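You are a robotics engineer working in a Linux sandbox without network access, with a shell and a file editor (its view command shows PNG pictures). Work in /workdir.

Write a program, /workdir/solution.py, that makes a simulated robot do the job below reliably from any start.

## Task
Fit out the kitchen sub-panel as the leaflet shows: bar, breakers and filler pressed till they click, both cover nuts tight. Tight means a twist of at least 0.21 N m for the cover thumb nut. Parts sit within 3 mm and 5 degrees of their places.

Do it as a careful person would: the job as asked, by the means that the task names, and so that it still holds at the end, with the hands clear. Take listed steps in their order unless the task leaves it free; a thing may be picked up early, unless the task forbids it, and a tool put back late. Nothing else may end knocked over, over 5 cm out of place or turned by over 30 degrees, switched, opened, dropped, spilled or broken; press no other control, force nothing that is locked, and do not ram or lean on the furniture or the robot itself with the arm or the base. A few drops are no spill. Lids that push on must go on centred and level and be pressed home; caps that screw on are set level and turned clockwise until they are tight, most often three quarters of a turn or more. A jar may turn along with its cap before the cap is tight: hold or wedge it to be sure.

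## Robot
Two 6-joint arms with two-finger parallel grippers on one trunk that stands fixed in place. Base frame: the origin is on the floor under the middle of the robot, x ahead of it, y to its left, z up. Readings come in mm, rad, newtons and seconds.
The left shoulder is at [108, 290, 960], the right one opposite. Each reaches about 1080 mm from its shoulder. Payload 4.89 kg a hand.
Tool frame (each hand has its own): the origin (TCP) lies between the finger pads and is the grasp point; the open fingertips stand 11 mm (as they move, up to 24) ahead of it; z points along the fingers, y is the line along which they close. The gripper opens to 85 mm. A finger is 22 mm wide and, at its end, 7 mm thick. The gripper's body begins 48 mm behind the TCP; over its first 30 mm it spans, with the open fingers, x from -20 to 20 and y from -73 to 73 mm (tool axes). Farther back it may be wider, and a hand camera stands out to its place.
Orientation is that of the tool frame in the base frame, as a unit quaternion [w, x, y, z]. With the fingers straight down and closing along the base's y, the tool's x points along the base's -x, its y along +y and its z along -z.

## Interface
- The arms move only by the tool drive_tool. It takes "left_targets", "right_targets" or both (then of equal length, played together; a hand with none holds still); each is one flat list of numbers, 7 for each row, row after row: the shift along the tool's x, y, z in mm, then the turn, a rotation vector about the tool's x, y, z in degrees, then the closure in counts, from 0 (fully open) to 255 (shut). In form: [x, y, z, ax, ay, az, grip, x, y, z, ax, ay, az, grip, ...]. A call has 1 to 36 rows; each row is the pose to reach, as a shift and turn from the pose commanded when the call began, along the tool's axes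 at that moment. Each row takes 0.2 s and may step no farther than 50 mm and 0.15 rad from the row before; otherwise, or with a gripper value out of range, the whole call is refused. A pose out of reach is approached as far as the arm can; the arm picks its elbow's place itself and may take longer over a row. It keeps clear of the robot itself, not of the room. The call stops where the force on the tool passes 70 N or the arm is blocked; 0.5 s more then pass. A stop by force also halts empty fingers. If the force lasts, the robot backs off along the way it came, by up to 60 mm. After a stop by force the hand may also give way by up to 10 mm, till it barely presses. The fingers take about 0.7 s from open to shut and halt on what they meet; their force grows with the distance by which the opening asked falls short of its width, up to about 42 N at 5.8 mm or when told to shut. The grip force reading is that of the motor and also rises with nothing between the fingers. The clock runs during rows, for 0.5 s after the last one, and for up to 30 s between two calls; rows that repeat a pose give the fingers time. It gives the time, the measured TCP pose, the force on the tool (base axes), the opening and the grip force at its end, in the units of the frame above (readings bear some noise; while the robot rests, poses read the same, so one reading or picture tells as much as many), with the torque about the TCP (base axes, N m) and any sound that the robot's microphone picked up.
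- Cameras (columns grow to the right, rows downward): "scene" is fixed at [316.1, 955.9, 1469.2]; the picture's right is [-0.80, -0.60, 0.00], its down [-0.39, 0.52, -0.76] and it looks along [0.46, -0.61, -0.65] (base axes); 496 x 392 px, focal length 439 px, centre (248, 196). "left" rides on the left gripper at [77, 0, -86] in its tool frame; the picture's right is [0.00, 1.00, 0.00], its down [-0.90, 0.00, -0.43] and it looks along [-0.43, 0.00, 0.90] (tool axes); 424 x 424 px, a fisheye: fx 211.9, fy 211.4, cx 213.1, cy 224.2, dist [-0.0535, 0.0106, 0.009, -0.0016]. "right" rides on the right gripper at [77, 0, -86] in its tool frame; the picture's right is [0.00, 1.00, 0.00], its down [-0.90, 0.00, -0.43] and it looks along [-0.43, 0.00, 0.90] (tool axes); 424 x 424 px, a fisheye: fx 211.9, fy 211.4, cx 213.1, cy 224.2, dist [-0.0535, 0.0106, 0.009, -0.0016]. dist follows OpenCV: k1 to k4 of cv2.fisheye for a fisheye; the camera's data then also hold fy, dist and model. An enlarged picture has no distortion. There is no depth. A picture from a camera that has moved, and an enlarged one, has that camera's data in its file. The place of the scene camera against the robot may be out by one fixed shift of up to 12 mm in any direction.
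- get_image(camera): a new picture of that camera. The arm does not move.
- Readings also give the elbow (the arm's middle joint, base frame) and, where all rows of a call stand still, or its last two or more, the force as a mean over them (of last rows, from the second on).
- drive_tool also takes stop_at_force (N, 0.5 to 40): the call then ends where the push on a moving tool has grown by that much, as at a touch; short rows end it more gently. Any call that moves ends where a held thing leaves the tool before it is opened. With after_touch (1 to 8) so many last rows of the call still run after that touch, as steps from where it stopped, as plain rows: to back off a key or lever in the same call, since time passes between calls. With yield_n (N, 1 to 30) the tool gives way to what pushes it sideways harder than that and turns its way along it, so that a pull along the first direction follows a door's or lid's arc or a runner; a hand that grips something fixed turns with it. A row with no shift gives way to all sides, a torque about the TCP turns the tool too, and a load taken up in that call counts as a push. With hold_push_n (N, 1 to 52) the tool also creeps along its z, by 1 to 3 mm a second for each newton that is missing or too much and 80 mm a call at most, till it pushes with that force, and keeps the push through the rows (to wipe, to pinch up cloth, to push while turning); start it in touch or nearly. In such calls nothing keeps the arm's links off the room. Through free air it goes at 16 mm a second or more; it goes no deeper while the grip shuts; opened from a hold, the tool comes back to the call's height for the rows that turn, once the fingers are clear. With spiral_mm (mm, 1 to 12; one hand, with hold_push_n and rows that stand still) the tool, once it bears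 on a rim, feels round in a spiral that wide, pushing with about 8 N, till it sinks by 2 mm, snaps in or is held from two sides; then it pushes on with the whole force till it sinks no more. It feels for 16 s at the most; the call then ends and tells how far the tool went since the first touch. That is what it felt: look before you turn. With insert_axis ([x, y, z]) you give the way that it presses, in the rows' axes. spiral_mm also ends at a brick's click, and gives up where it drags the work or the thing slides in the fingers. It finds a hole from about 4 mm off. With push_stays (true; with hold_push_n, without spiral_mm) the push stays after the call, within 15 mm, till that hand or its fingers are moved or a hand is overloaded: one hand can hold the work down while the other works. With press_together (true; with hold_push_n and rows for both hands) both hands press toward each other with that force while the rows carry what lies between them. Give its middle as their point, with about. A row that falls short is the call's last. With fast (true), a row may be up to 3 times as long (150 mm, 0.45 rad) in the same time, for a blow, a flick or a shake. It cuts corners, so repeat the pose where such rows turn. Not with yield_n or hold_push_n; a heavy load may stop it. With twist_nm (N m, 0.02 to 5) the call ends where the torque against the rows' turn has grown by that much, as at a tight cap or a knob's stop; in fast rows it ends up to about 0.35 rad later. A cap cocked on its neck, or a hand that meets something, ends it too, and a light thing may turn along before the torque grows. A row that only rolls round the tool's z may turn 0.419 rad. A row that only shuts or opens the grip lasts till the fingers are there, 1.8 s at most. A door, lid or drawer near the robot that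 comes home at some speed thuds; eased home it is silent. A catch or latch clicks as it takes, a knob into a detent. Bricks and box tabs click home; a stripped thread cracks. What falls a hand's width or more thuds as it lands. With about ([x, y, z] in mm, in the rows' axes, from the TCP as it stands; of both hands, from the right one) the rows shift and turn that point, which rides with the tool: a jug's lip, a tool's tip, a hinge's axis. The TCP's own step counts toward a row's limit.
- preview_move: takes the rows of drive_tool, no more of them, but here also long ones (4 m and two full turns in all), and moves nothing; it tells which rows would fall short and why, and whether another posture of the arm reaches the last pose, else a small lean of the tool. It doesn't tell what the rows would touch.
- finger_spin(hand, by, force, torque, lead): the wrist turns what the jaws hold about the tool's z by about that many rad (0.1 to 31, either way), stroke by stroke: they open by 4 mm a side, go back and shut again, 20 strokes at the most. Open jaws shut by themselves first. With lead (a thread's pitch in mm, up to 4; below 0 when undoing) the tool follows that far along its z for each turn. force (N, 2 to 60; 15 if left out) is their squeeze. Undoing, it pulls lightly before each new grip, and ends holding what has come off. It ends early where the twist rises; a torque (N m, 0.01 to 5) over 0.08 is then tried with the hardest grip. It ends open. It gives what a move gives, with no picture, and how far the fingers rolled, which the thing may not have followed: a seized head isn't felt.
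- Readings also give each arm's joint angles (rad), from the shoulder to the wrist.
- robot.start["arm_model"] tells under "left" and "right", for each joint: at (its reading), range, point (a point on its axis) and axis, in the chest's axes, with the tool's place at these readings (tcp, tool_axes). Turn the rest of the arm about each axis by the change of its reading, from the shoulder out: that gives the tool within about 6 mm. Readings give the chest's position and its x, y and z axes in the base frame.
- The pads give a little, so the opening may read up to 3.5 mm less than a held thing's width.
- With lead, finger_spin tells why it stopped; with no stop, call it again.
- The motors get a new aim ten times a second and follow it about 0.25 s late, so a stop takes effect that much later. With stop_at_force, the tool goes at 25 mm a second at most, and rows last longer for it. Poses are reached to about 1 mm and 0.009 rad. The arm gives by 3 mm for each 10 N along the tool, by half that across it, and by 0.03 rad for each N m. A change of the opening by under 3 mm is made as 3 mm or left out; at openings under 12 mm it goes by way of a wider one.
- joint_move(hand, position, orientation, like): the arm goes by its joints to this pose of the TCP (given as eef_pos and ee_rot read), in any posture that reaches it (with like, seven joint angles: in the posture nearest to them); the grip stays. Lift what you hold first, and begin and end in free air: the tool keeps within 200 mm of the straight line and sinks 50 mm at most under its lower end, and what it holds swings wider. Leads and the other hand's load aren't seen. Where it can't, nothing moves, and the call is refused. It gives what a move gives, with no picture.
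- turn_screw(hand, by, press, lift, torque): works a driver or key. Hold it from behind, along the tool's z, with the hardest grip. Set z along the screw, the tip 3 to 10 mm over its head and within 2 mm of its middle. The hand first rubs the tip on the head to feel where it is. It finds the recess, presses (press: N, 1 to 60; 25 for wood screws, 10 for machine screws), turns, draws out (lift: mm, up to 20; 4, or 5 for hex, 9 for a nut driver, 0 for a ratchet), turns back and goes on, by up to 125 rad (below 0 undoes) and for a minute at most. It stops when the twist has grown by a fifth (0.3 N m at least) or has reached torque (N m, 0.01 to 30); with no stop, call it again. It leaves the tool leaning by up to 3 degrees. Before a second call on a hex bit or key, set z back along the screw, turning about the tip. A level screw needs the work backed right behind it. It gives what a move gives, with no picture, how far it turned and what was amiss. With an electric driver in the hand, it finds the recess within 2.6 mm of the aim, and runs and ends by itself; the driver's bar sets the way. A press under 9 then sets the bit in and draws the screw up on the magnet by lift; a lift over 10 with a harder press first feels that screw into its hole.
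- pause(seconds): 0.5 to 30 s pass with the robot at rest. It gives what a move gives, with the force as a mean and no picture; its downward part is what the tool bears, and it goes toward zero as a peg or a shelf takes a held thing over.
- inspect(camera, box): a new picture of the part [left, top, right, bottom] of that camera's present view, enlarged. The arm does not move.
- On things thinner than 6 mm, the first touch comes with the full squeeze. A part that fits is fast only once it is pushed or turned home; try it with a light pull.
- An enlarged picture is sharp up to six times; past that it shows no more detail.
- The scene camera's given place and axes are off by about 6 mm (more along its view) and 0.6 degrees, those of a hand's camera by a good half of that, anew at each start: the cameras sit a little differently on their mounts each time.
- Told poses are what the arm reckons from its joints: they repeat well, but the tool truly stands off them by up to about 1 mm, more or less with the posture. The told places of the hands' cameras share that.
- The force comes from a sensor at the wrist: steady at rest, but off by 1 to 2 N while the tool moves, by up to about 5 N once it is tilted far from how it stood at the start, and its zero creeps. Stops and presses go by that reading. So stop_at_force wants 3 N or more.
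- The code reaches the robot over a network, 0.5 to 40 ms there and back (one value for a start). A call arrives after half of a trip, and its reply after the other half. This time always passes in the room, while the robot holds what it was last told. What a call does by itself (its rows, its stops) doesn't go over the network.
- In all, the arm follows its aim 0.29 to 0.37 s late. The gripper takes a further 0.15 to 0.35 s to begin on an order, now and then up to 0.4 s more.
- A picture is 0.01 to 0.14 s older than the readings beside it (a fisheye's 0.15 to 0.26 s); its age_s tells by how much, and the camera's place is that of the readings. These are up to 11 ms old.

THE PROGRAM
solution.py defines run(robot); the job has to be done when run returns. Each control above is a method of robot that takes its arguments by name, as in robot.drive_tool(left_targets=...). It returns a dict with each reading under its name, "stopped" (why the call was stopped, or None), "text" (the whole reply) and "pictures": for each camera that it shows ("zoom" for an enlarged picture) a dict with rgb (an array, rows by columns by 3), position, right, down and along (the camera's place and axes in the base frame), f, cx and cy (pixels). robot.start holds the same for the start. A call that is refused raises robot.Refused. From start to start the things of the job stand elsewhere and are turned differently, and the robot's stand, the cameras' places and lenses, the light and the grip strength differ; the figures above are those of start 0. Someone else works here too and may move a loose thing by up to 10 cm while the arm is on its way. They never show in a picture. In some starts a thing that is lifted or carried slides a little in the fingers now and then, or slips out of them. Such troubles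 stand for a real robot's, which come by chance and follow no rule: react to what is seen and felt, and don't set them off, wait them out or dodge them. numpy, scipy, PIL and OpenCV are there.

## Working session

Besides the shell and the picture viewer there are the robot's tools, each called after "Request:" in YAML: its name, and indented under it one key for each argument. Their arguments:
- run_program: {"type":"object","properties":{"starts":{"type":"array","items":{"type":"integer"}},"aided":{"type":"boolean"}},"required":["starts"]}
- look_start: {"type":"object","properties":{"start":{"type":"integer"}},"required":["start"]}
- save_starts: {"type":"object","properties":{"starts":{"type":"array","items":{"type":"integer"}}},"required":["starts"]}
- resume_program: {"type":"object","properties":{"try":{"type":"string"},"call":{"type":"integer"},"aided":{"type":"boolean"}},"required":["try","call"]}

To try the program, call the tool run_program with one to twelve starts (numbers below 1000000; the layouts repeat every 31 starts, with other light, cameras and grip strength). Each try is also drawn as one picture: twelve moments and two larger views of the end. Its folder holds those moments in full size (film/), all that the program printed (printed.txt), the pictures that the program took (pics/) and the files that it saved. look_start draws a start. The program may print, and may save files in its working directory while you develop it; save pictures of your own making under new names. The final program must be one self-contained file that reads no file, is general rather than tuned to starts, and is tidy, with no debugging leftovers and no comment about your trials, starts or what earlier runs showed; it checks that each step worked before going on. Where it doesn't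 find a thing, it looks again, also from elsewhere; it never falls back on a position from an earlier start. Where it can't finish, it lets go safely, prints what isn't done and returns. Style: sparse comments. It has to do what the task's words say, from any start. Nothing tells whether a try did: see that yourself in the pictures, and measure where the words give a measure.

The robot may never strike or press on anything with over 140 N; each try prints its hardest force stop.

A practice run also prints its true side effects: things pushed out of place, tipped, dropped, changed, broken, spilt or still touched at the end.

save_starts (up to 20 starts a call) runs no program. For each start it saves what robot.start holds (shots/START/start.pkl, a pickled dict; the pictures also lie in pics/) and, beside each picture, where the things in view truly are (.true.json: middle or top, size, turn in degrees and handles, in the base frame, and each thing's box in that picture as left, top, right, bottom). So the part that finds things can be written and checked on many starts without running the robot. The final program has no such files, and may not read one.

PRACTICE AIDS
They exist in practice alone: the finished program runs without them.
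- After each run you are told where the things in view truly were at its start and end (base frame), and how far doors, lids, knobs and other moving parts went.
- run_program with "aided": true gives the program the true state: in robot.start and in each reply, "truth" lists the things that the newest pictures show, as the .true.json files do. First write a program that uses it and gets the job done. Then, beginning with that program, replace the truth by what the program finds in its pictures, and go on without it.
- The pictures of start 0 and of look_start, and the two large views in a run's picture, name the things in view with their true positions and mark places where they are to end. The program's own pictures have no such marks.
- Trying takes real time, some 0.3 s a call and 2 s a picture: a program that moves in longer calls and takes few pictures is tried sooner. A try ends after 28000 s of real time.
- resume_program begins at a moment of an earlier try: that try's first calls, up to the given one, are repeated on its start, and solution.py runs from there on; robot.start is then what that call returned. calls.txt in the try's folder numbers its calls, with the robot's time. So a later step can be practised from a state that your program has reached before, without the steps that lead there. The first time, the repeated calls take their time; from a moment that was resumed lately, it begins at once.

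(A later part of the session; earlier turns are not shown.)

View /workdir/tmp/m.png

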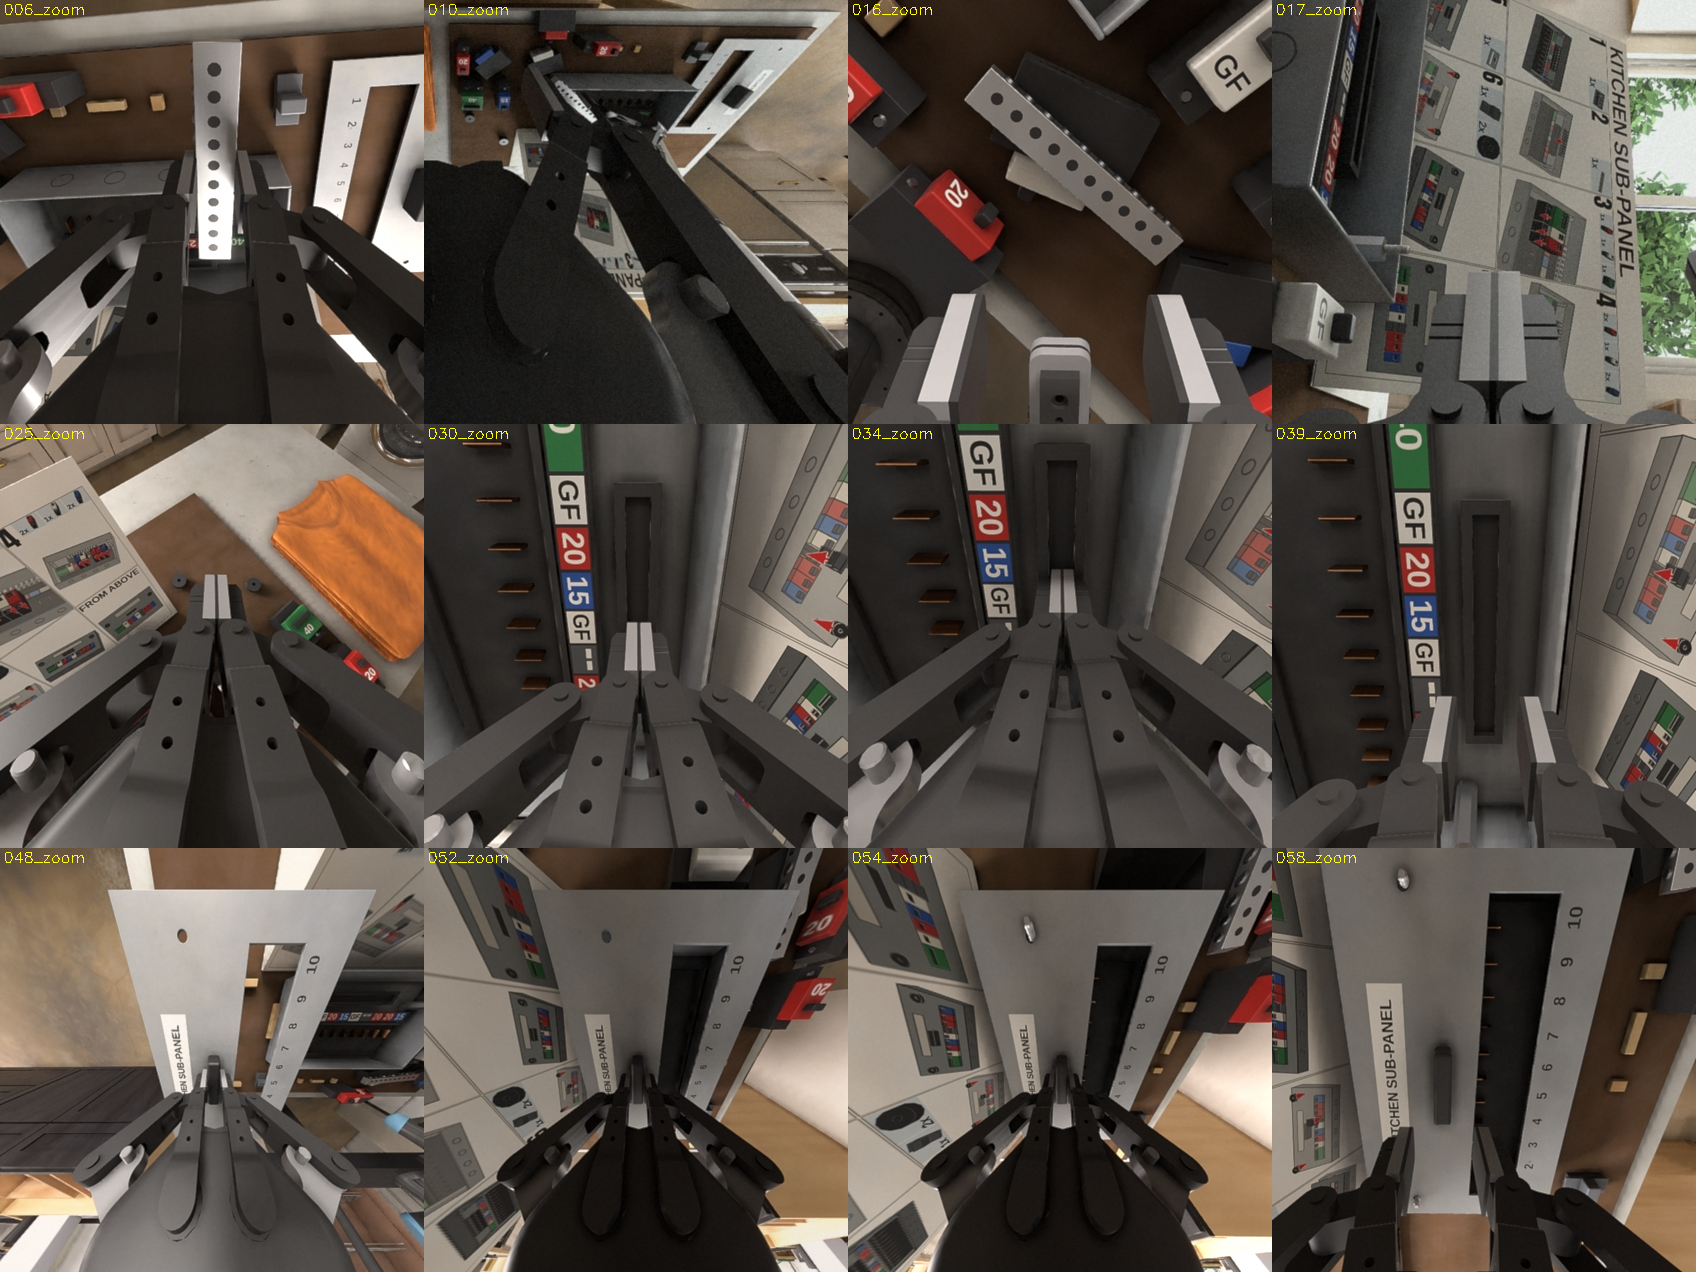

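```bash
cd /workdir; ls; ls src tmp
```

```text
pics
runs
shots
solution.py
src
start0
tmp
src:
__pycache__
a_geom.py
b_arm.py
c_shape.py
e_view.py

tmp:
__pycache__
cal0.pkl
calib.py
dev.py
dev0.py
dims.py
dims2.py
fit0.pkl
lay.py
m.png
m2.png
mont.py
ortho.py
```

```bash
cd /workdir; cat src/a_geom.py src/b_arm.py
```

```text
"""Fits out the kitchen sub-panel: neutral bar, breakers, cover, filler plate, thumb nuts.

Lengths are in mm, angles in degrees unless named otherwise, poses are 4x4 matrices in the base frame.
"""
import itertools

import cv2
import numpy as np
from scipy.spatial.transform import Rotation

EX, EY, EZ = np.eye(3)
norm = np.linalg.norm


class Trouble(Exception):
    """A step did not work out."""


# ---------------------------------------------------------------- poses

def pose(p=(0, 0, 0), R=None):
    T = np.eye(4)
    T[:3, 3] = p
    if R is not None:
        T[:3, :3] = R
    return T


def shift(x=0.0, y=0.0, z=0.0):
    return pose((x, y, z))


def rotation(vector):
    return cv2.Rodrigues(np.asarray(vector, float))[0]


def rotvec(R):
    return Rotation.from_matrix(R[:3, :3]).as_rotvec()


def turn(axis, angle):
    return pose(R=rotation(np.asarray(axis, float) * np.radians(angle)))


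def inv(T):
    R = T[:3, :3].T
    return pose(-R @ T[:3, 3], R)


def apply(T, points):
    return np.asarray(points, float) @ T[:3, :3].T + T[:3, 3]


def unit(v):
    return v / (norm(v, axis=-1, keepdims=True) + 1e-12)


def cross(a, b):
    return np.array([a[1] * b[2] - a[2] * b[1], a[2] * b[0] - a[0] * b[2], a[0] * b[1] - a[1] * b[0]])


def frame(p, z, x):
    z = unit(np.asarray(z, float))
    x = unit(x - z * (x @ z))
    return pose(p, np.column_stack([x, cross(z, x), z]))


def angle_between(a, b):
    return np.degrees(np.arccos(np.clip(a @ b / (norm(a) * norm(b)), -1, 1)))


def gap(A, B):
    """Distance and angle between two poses."""
    cos = (np.sum(A[:3, :3] * B[:3, :3]) - 1) / 2
    return norm(A[:3, 3] - B[:3, 3]), np.degrees(np.arccos(np.clip(cos, -1, 1)))


def heading(T):
    return np.degrees(np.arctan2(T[1, 0], T[0, 0]))


def blend(A, B, s):
    R = A[:3, :3] @ rotation(s * rotvec(A[:3, :3].T @ B[:3, :3]))
    return pose(A[:3, 3] + s * (B[:3, 3] - A[:3, 3]), R)


DOWN = turn(EY, 180)


class Boxes:
    """A set of oriented boxes: middles c, axes R (as columns), half sizes h."""

    def __init__(self, c=(), R=(), h=()):
        self.c = np.reshape(np.asarray(c, float), (-1, 3))
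        self.R = np.reshape(np.asarray(R, float), (-1, 3, 3))
        self.h = np.reshape(np.asarray(h, float), (-1, 3))

    @classmethod
    def spans(cls, rows):
        a = np.array([r[:6] for r in rows], float).reshape(-1, 3, 2)
        return cls(a.mean(2), np.tile(np.eye(3), (len(a), 1, 1)), np.abs(a[:, :, 1] - a[:, :, 0]) / 2)

    @classmethod
    def rod(cls, a, b, side, half):
        T = frame((a + b) / 2, b - a, side)
        return cls(T[:3, 3], T[:3, :3], (half[0], half[1], norm(b - a) / 2))

    @classmethod
    def join(cls, sets):
        sets = list(sets) or [cls()]
        return cls(*(np.concatenate([getattr(s, k) for s in sets]) for k in "cRh"))

    def __add__(self, other):
        return Boxes.join([self, other])

    def __len__(self):
        return len(self.c)

    def __getitem__(self, i):
        return Boxes(self.c[i], self.R[i], self.h[i])

    def at(self, T):
        return Boxes(apply(T, self.c), T[:3, :3] @ self.R, self.h)

    def grown(self, by):
        return Boxes(self.c, self.R, np.maximum(self.h + by, 0.01))

    def corners(self):
        signs = np.array(list(itertools.product((-1, 1), repeat=3)))
        return (self.c[:, None] + (signs * self.h[:, None]) @ self.R.transpose(0, 2, 1)).reshape(-1, 3)

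    def extents(self):
        return (np.abs(self.R) @ self.h[:, :, None])[:, :, 0]

    def clearance(self, other, far=15.0):
        """Least separation from the other boxes, at most far; below 0 where they overlap."""
        d = other.c[None] - self.c[:, None]
        i, j = np.nonzero((np.abs(d) - self.extents()[:, None] - other.extents()[None]).max(2) < far)
        if not len(i):
            return far
        A, B = self.R[i].transpose(0, 2, 1), other.R[j].transpose(0, 2, 1)
        edge = np.cross(A[:, :, None], B[:, None]).reshape(-1, 9, 3)
        axes = np.concatenate([A, B, edge], 1)
        size = norm(axes, axis=2)
        apart = (np.abs(axes @ d[i, j][:, :, None]) - np.abs(axes @ self.R[i]) @ self.h[i][:, :, None]
                 - np.abs(axes @ other.R[j]) @ other.h[j][:, :, None])[:, :, 0]
        return min(far, np.where(size > 1e-3, apart / (size + 1e-12), -1e9).max(1).min())

    def hide(self, eye, points):
        """Which points lie behind a box as seen from the eye."""
        if not len(self) or not len(points):
            return np.zeros(len(points), bool)
        rays = points - eye
        middle = unit(unit(rays).mean(0))
        spread = np.arccos(np.clip((unit(rays) @ middle).min(), -1, 1))
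        reach = norm(self.c - eye, axis=1)
        cone = np.arcsin(np.minimum(norm(self.h, axis=1) / reach, 1))
        off = np.arccos(np.clip((self.c - eye) @ middle / reach, -1, 1))
        near = self[(off < spread + cone) | (cone > 1.57)]
        o = ((eye - near.c)[:, None] @ near.R)
        d = rays @ near.R + 1e-9
        t0, t1 = (-near.h[:, None] - o) / d, (near.h[:, None] - o) / d
        lo, hi = np.minimum(t0, t1), np.maximum(t0, t1)
        enter = np.maximum(np.maximum(lo[..., 0], lo[..., 1]), lo[..., 2])
        leave = np.minimum(np.minimum(hi[..., 0], hi[..., 1]), hi[..., 2])
        return ((enter < leave) & (enter < 1) & (leave > 0)).any(0)


from a_geom import *  #DEV
# ---------------------------------------------------------------- the arms

class Kinematics:
    """Closed-form kinematics of one arm, elbow up and wrist outward."""

    def __init__(self, model, chest):
        p = np.array(model["point"])
        normal, tool = np.array(model["axis"][1]), np.array(model["tool_axes"][2])
        self.side = np.sign(p[0, 1])
        self.base = p[0] + chest
        self.upper, self.fore = norm(cross(p[3] - p[1], normal)), norm(cross(p[4] - p[3], normal))
        self.offset = (p[5] - p[0]) @ normal
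        self.wrist = abs((p[6] - p[5]) @ np.array(model["axis"][5]))
        self.hand = (np.array(model["tcp"]) - p[5]) @ tool
        self.range = np.array(model["range"])[[0, 1, 3, 4, 5, 6]]

    def solve(self, T, spare=6.0):
        """Joint angles (rad) for a tool pose, or None."""
        z = T[:3, 2]
        W = T[:3, 3] - self.hand * z - self.base
        r = np.hypot(W[0], W[1])
        if r < abs(self.offset) + 60:
            return None
        phi = np.arctan2(W[1], W[0]) - np.arcsin(self.offset / r)
        u, n = np.array([np.cos(phi), np.sin(phi), 0]), np.array([-np.sin(phi), np.cos(phi), 0])
        if abs(z @ n) > 0.94:
            return None
        e = unit(cross(z, n))
        out, up = (W - self.wrist * e) @ u, W[2] - self.wrist * e[2]
        d = np.hypot(out, up)
        if not 250 < d < self.upper + self.fore - spare:
            return None
        elbow = np.arccos((d * d - self.upper ** 2 - self.fore ** 2) / (2 * self.upper * self.fore))
        lift = np.arctan2(out, up) - np.arctan2(self.fore * np.sin(elbow), self.upper + self.fore * np.cos(elbow))
        pitch = lift + elbow - np.arctan2(-e[2], e @ u)
        roll = np.arctan2(-cross(e, T[:3, 0]) @ z, -e @ T[:3, 0])
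        q = np.array([-self.side * phi, lift, elbow, pitch, np.pi / 2 + self.side * np.arcsin(z @ n), -self.side * roll])
        return q if np.all(q > self.range[:, 0] + 0.03) and np.all(q < self.range[:, 1] - 0.03) else None

    def chain(self, q):
        """Tool pose, the arm plane's normal and the places of the joints."""
        phi = -self.side * q[0]
        u, n = np.array([np.cos(phi), np.sin(phi), 0]), np.array([-np.sin(phi), np.cos(phi), 0])
        elbow = self.base + self.upper * (u * np.sin(q[1]) + EZ * np.cos(q[1]))
        first = elbow + self.fore * (u * np.sin(q[1] + q[2]) + EZ * np.cos(q[1] + q[2]))
        a = q[1] + q[2] - q[3]
        e = u * np.cos(a) - EZ * np.sin(a)
        second = first + self.offset * n
        third = second + self.wrist * e
        lean = self.side * (q[4] - np.pi / 2)
        z = cross(n, e) * np.cos(lean) + n * np.sin(lean)
        x = -e * np.cos(q[5]) + self.side * cross(z, e) * np.sin(q[5])
        return frame(third + self.hand * z, z, x), n, e, (elbow, first, second, third)

    def links(self, q):
        T, n, e, (elbow, first, second, third) = self.chain(q)
        out = n * np.sign(self.offset)
        return Boxes.join([Boxes.rod(elbow, first, n, (48, 48)),
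                           Boxes.rod(first - 62 * out, second, e, (42, 42)),
                           Boxes.rod(second - 62 * e, third, n, (42, 42)),
                           Boxes.rod(third - 62 * T[:3, 2], third + 100 * T[:3, 2], e, (42, 42))])


def fingertip(width):
    """How far the fingertips stand ahead of the TCP at an opening."""
    return np.sqrt(57.5 ** 2 - (width / 2 - 5.7) ** 2) - 33
```

```bash
cd /workdir; cat src/c_shape.py src/e_view.py; cat tmp/dev.py
```

```text
from b_arm import *  #DEV
# ---------------------------------------------------------------- shapes

class Edges:
    """Short pieces of a shape's edges.

    p is a piece's middle, t its half span, n and m are the normals of the faces that meet there,
    light points to the brighter side where that is known, and rim pieces show only in outline.
    """

    def __init__(self, piece=7.0):
        self.rows, self.piece = [], piece

    def line(self, a, b, n, m=None, light=(0, 0, 0), rim=0):
        a, b = np.asarray(a, float), np.asarray(b, float)
        count = max(1, round(norm(b - a) / self.piece))
        t = (b - a) / count
        for i in range(count):
            self.rows.append((a + t * (i + 0.5), t / 2, n, n if m is None else m, light, (rim,) * 3))
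        return self

    def polygon(self, corners, light=0):
        corners = np.asarray(corners, float)
        for a, b in zip(corners, np.roll(corners, 1, 0)):
            inward = unit(cross(EZ, b - a))
            self.line(a, b, EZ, light=light * inward * np.sign(inward @ (corners.mean(0) - a)))
        return self

    def patch(self, x0, x1, y0, y1, z, light=0):
        return self.polygon([(x0, y0, z), (x1, y0, z), (x1, y1, z), (x0, y1, z)], light)

    def block(self, *span, foot=True, bevel=0.0):
        s = np.reshape(span[:6], (3, 2))
        for k, i, j in itertools.product(range(3), range(2), range(2)):
            u, v = (k + 1) % 3, (k + 2) % 3
            a, b = np.zeros((2, 3))
            a[[k, u, v]], b[[k, u, v]] = (s[k, 0], s[u, i], s[v, j]), (s[k, 1], s[u, i], s[v, j])
            n, m = np.eye(3)[u] * (2 * i - 1), np.eye(3)[v] * (2 * j - 1)
            low = min(n[2], m[2]) < 0
            if foot or not low:
                inset = 0 if low else 0.25 * bevel * (n + m)
                self.line(a - inset, b - inset, n, m, rim=bevel > 0 and not low)
        return self

    def ring(self, centre, axis, radius, count=6, light=0, wall=False):
        T = frame(centre, axis, EX if abs(axis[0]) < 0.5 else EY)
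        for a in np.arange(count) * 2 * np.pi / count:
            out = T[:3, :2] @ (np.cos(a), np.sin(a))
            self.rows.append((centre + out * radius, cross(axis, out) * radius * min(np.pi / count, 0.2), axis,
                              out if wall else axis, -light * out, (0, 0, 0)))
        return self

    def wall(self, x, y, z0, z1, radius):
        for a in np.arange(24) * 15.0:
            out, n, m = (turn(EZ, a + d)[:3, 0] for d in (0, -7.5, 7.5))
            self.line((x, y, z0) + out * radius, (x, y, z1) + out * radius, n, m, rim=1)
        return self

    def done(self):
        self.p, self.t, self.n, self.m, self.light, rim = np.array(self.rows, float).transpose(1, 0, 2)
        self.rim = rim[:, 0] > 0
        return self


from c_shape import *  #DEV
# ---------------------------------------------------------------- pictures

class View:
    """An enlarged picture of a hand camera. mount is that camera's correction, shared by all its views."""

    def __init__(self, picture, mount, screen=None):
        u, _, w = np.linalg.svd(np.column_stack([picture[k] for k in ("right", "down", "along")]))
        self.told = pose(picture["position"], u @ w)
        self.mount = mount
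        self.f, self.centre = picture["f"], np.array([picture["cx"], picture["cy"]]) - 0.5
        self.image = cv2.GaussianBlur(np.asarray(picture["rgb"], np.float32), (0, 0), 0.7)
        self.size = np.array(self.image.shape[1::-1])
        self.screen = Boxes() if screen is None else screen

    @property
    def T(self):
        return self.told @ self.mount

    def project(self, points):
        q = apply(inv(self.T), points)
        depth = np.maximum(q[..., 2], 1e-3)
        return self.centre + self.f * q[..., :2] / depth[..., None], depth

    def inside(self, uv, border=2):
        return (uv[..., 0] > border) & (uv[..., 1] > border) & \
            (uv[..., 0] < self.size[0] - 1 - border) & (uv[..., 1] < self.size[1] - 1 - border)

    def rays(self, uv):
        d = (np.asarray(uv, float) - self.centre) / self.f
        return unit(np.concatenate([d, np.ones(d.shape[:-1] + (1,))], -1)) @ self.T[:3, :3].T

    def sample(self, image, uv):
        flat = uv.reshape(len(uv), -1, 2).astype(np.float32)
        got = cv2.remap(image, flat, None, cv2.INTER_LINEAR, borderMode=cv2.BORDER_REPLICATE)
        return got.reshape(uv.shape[:-1] + image.shape[2:])

    def visible(self, edges, solid, T, screen):
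        eye = apply(inv(T), self.T[:3, 3])
        to_eye = unit(eye - edges.p)
        a, b = (to_eye * edges.n).sum(1), (to_eye * edges.m).sum(1)
        facing = np.where(edges.rim, a * b < 0, np.maximum(a, b) > 0.12)
        facing &= np.abs((to_eye * unit(edges.t)).sum(1)) < 0.95
        i = np.nonzero(facing & self.inside(self.project(apply(T, edges.p))[0], 5))[0]
        near = edges.p[i] + 1.2 * to_eye[i]
        i = i[~solid.grown(-0.3).hide(eye, near)]
        return i[~(self.screen + screen).hide(self.T[:3, 3], apply(T, edges.p[i]))]

    def match(self, edges, i, T, reach):
        """Finds the picture's edge next to each piece.

        Returns the pieces' places, the normals of the planes through the eye and the edges found,
        the distances to those planes and weights (0 where no edge was found).
        """
        X, span = apply(T, edges.p[i]), edges.t[i] @ T[:3, :3].T
        (uv, depth), (end, _) = self.project(X), self.project(X + span)
        along = end - uv
        across = unit(along)[:, ::-1] * (1, -1)
        scale = self.f / depth
        step = np.clip(reach * scale / 8, 0.5, 1.5)
        offsets = np.arange(-11, 12) * step[:, None]
        grid = (uv[:, None, None] + offsets[:, :, None, None] * across[:, None, None]
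                + np.linspace(-0.75, 0.75, 5)[:, None] * along[:, None, None])
        profile = self.sample(self.image, grid).mean(2)
        slope = (profile[:, 2:] - profile[:, :-2]) / (2 * step[:, None, None])
        level = profile[:, 1:-1].mean(2) + 25
        hue = slope - profile[:, 1:-1] * (slope.mean(2) / level)[..., None]
        strength = np.sqrt((slope ** 2).mean(2) + 3 * (hue ** 2).mean(2))
        a, b, c = strength[:, :-2], strength[:, 1:-1], strength[:, 2:]
        peak = (b >= a) & (b > c) & (b / level[:, 1:-1] > 0.012) & (b > 0.9)
        side = np.sign(np.round(((self.project(X + edges.light[i] @ T[:3, :3].T)[0] - uv) * across).sum(1), 6))
        peak &= side[:, None] * slope[:, 1:-1].mean(2) >= 0
        place = offsets[:, 2:-2] + step[:, None] * 0.5 * (a - c) / np.minimum(a - 2 * b + c, -1e-6)
        sure = np.minimum(b / level[:, 1:-1] / 0.06, 1)
        sigma = np.maximum(reach * scale, 2.0)[:, None] * 0.6
        merit = np.where(peak, (sure + 0.15 * b / (b.max(1, keepdims=True) + 1e-6))
                         * np.exp(-0.5 * (place / sigma) ** 2), 0)
        k = (np.arange(len(i)), merit.argmax(1))
        found = uv + np.where(merit[k] > 0, place[k], 0)[:, None] * across
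        plane = unit(np.cross(self.rays(found), self.rays(found + unit(along))))
        weight = np.where(merit[k] > 0.01, sure[k], 0) * np.clip(norm(along, axis=1) / 3, 0.3, 1)
        return X, plane, ((X - self.T[:3, 3]) * plane).sum(1), weight


def nudge(T, step, centre):
    """The pose shifted by step[:3] and turned by step[3:] (rad) about a centre."""
    R = rotation(step[3:])
    return pose(centre + step[:3] + R @ (T[:3, 3] - centre), R @ T[:3, :3])


import sys,time,pickle,os
sys.path.insert(0,'/workdir/src')
from b_arm import *
def unq(q): return Rotation.from_quat([q[1],q[2],q[3],q[0]]).as_matrix()
CAM=pose([77,0,-86.],np.array([[0,1,0],[-.9026,0,-.4305],[-.4305,0,.9026]]).T)
class H:
    def __init__(s,robot,hand,sh=None):
        s.robot=robot;s.h=hand;s.sh=sh or {'r':robot.start};s.g=0;s.log=[]
        st=robot.start if 'arm_model' in robot.start else pickle.load(open('/workdir/shots/0/start.pkl','rb'))
        s.K=Kinematics(st['arm_model'][hand],np.array([0,0,960.]))
        s.lens=st['pictures'][hand]; s.verbose=True
    @property
    def r(s): return s.sh['r']
    @property
    def T(s): return pose(s.r[s.h+'_eef_pos'],unq(s.r[s.h+'_ee_rot']))
    def rep(s,tag,T=None):
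        r=s.r
        e='' if T is None else 'err %s %s'%(np.round(s.T[:3,3]-T[:3,3],1),np.round(np.degrees(rotvec(s.T@inv(T))),2))
        last=r['text'].split('\n'); extra=[l for l in last if not l.startswith(('left_','right_','chest','time','left joints','right joints'))]
        if s.verbose: print(s.h[0],tag,'t%.1f'%r['time'],r[s.h+'_eef_pos'],e,'F',r[s.h+'_force'],'M',r[s.h+'_ft_torque'],'w',r[s.h+'_grip_width'],r[s.h+'_gripper_force'],r['stopped'] or '',extra or '')
    def rows(s,rel,g=None,tag='',T=None,**kw):
        if g is not None: s.g=g
        rows=[]
        for D in rel: rows+=list(D[:3,3])+list(np.degrees(rotvec(D)))+[s.g]
        s.sh['r']=s.robot.drive_tool(**{s.h+'_targets':[float(x) for x in rows]},**kw)
        s.rep(tag,T); return s.r
    def go(s,T,g=None,step=40,hold=1,tag='go',**kw):
        A=s.T;qa,qb=s.K.solve(A,0),s.K.solve(T,1)
        if qb is None: print('UNREACHABLE',T[:3,3]); return
        n=max(1,int(np.ceil(max(gap(A,T)[0]/step,np.abs(qb-qa)[[0,4,5]].sum()/.13,gap(A,T)[1]/7))))
        P=[]
        for i in range(1,n+1):
            X=s.K.chain(qa+(qb-qa)*i/n)[0] if gap(A,T)[1]>20 else blend(A,T,i/n)
            X[:3,3]=A[:3,3]+(T[:3,3]-A[:3,3])*i/n; P.append(X)
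        P[-1]=T;P+=[T]*hold
        while P:
            A=s.T; s.rows([inv(A)@X for X in P[:34]],g,tag,P[:34][-1],**kw); P=P[34:]
        return s.r
    def rel(s,D,n=1,hold=1,tag='rel',**kw):
        return s.rows([blend(np.eye(4),D,i/n) for i in list(range(1,n+1))+[n]*hold],tag=tag,**kw)
    def grip(s,g): return s.rows([np.eye(4)],g=g,tag='grip')
    def zoom(s,P,half,tag=''):
        d=apply(inv(s.T@CAM),P);c=s.lens
        r=np.hypot(d[0],d[1])+1e-9;th=np.arctan2(r,d[2]);k=c['dist']
        td=th*(1+k[0]*th**2+k[1]*th**4+k[2]*th**6+k[3]*th**8)
        u,v=c['cx']+c['f']*td*d[0]/r,c['cy']+c['fy']*td*d[1]/r
        r=s.robot.inspect(camera=s.h,box=[float(x) for x in np.clip([u-half,v-half,u+half,v+half],0,423)])
        z=dict(r['pictures']['zoom']);z.update(tag=tag,T=s.T,w=s.r[s.h+'_grip_width'],truth=r.get('truth'),hand=s.h,q=s.r[s.h+'_joint angles'])
        s.log.append(z); return z
    def view(s,P,dist,yaw,pitch,half,tag='',roll=0):
        T=turn(EX,roll)@turn(EY,pitch)@turn(EZ,yaw)@DOWN
        T[:3,3]=np.array(P)-apply(T@CAM,np.array([0,-.15,1])*dist)
        if s.go(T,hold=2) is not None: return s.zoom(P,half,tag)
```

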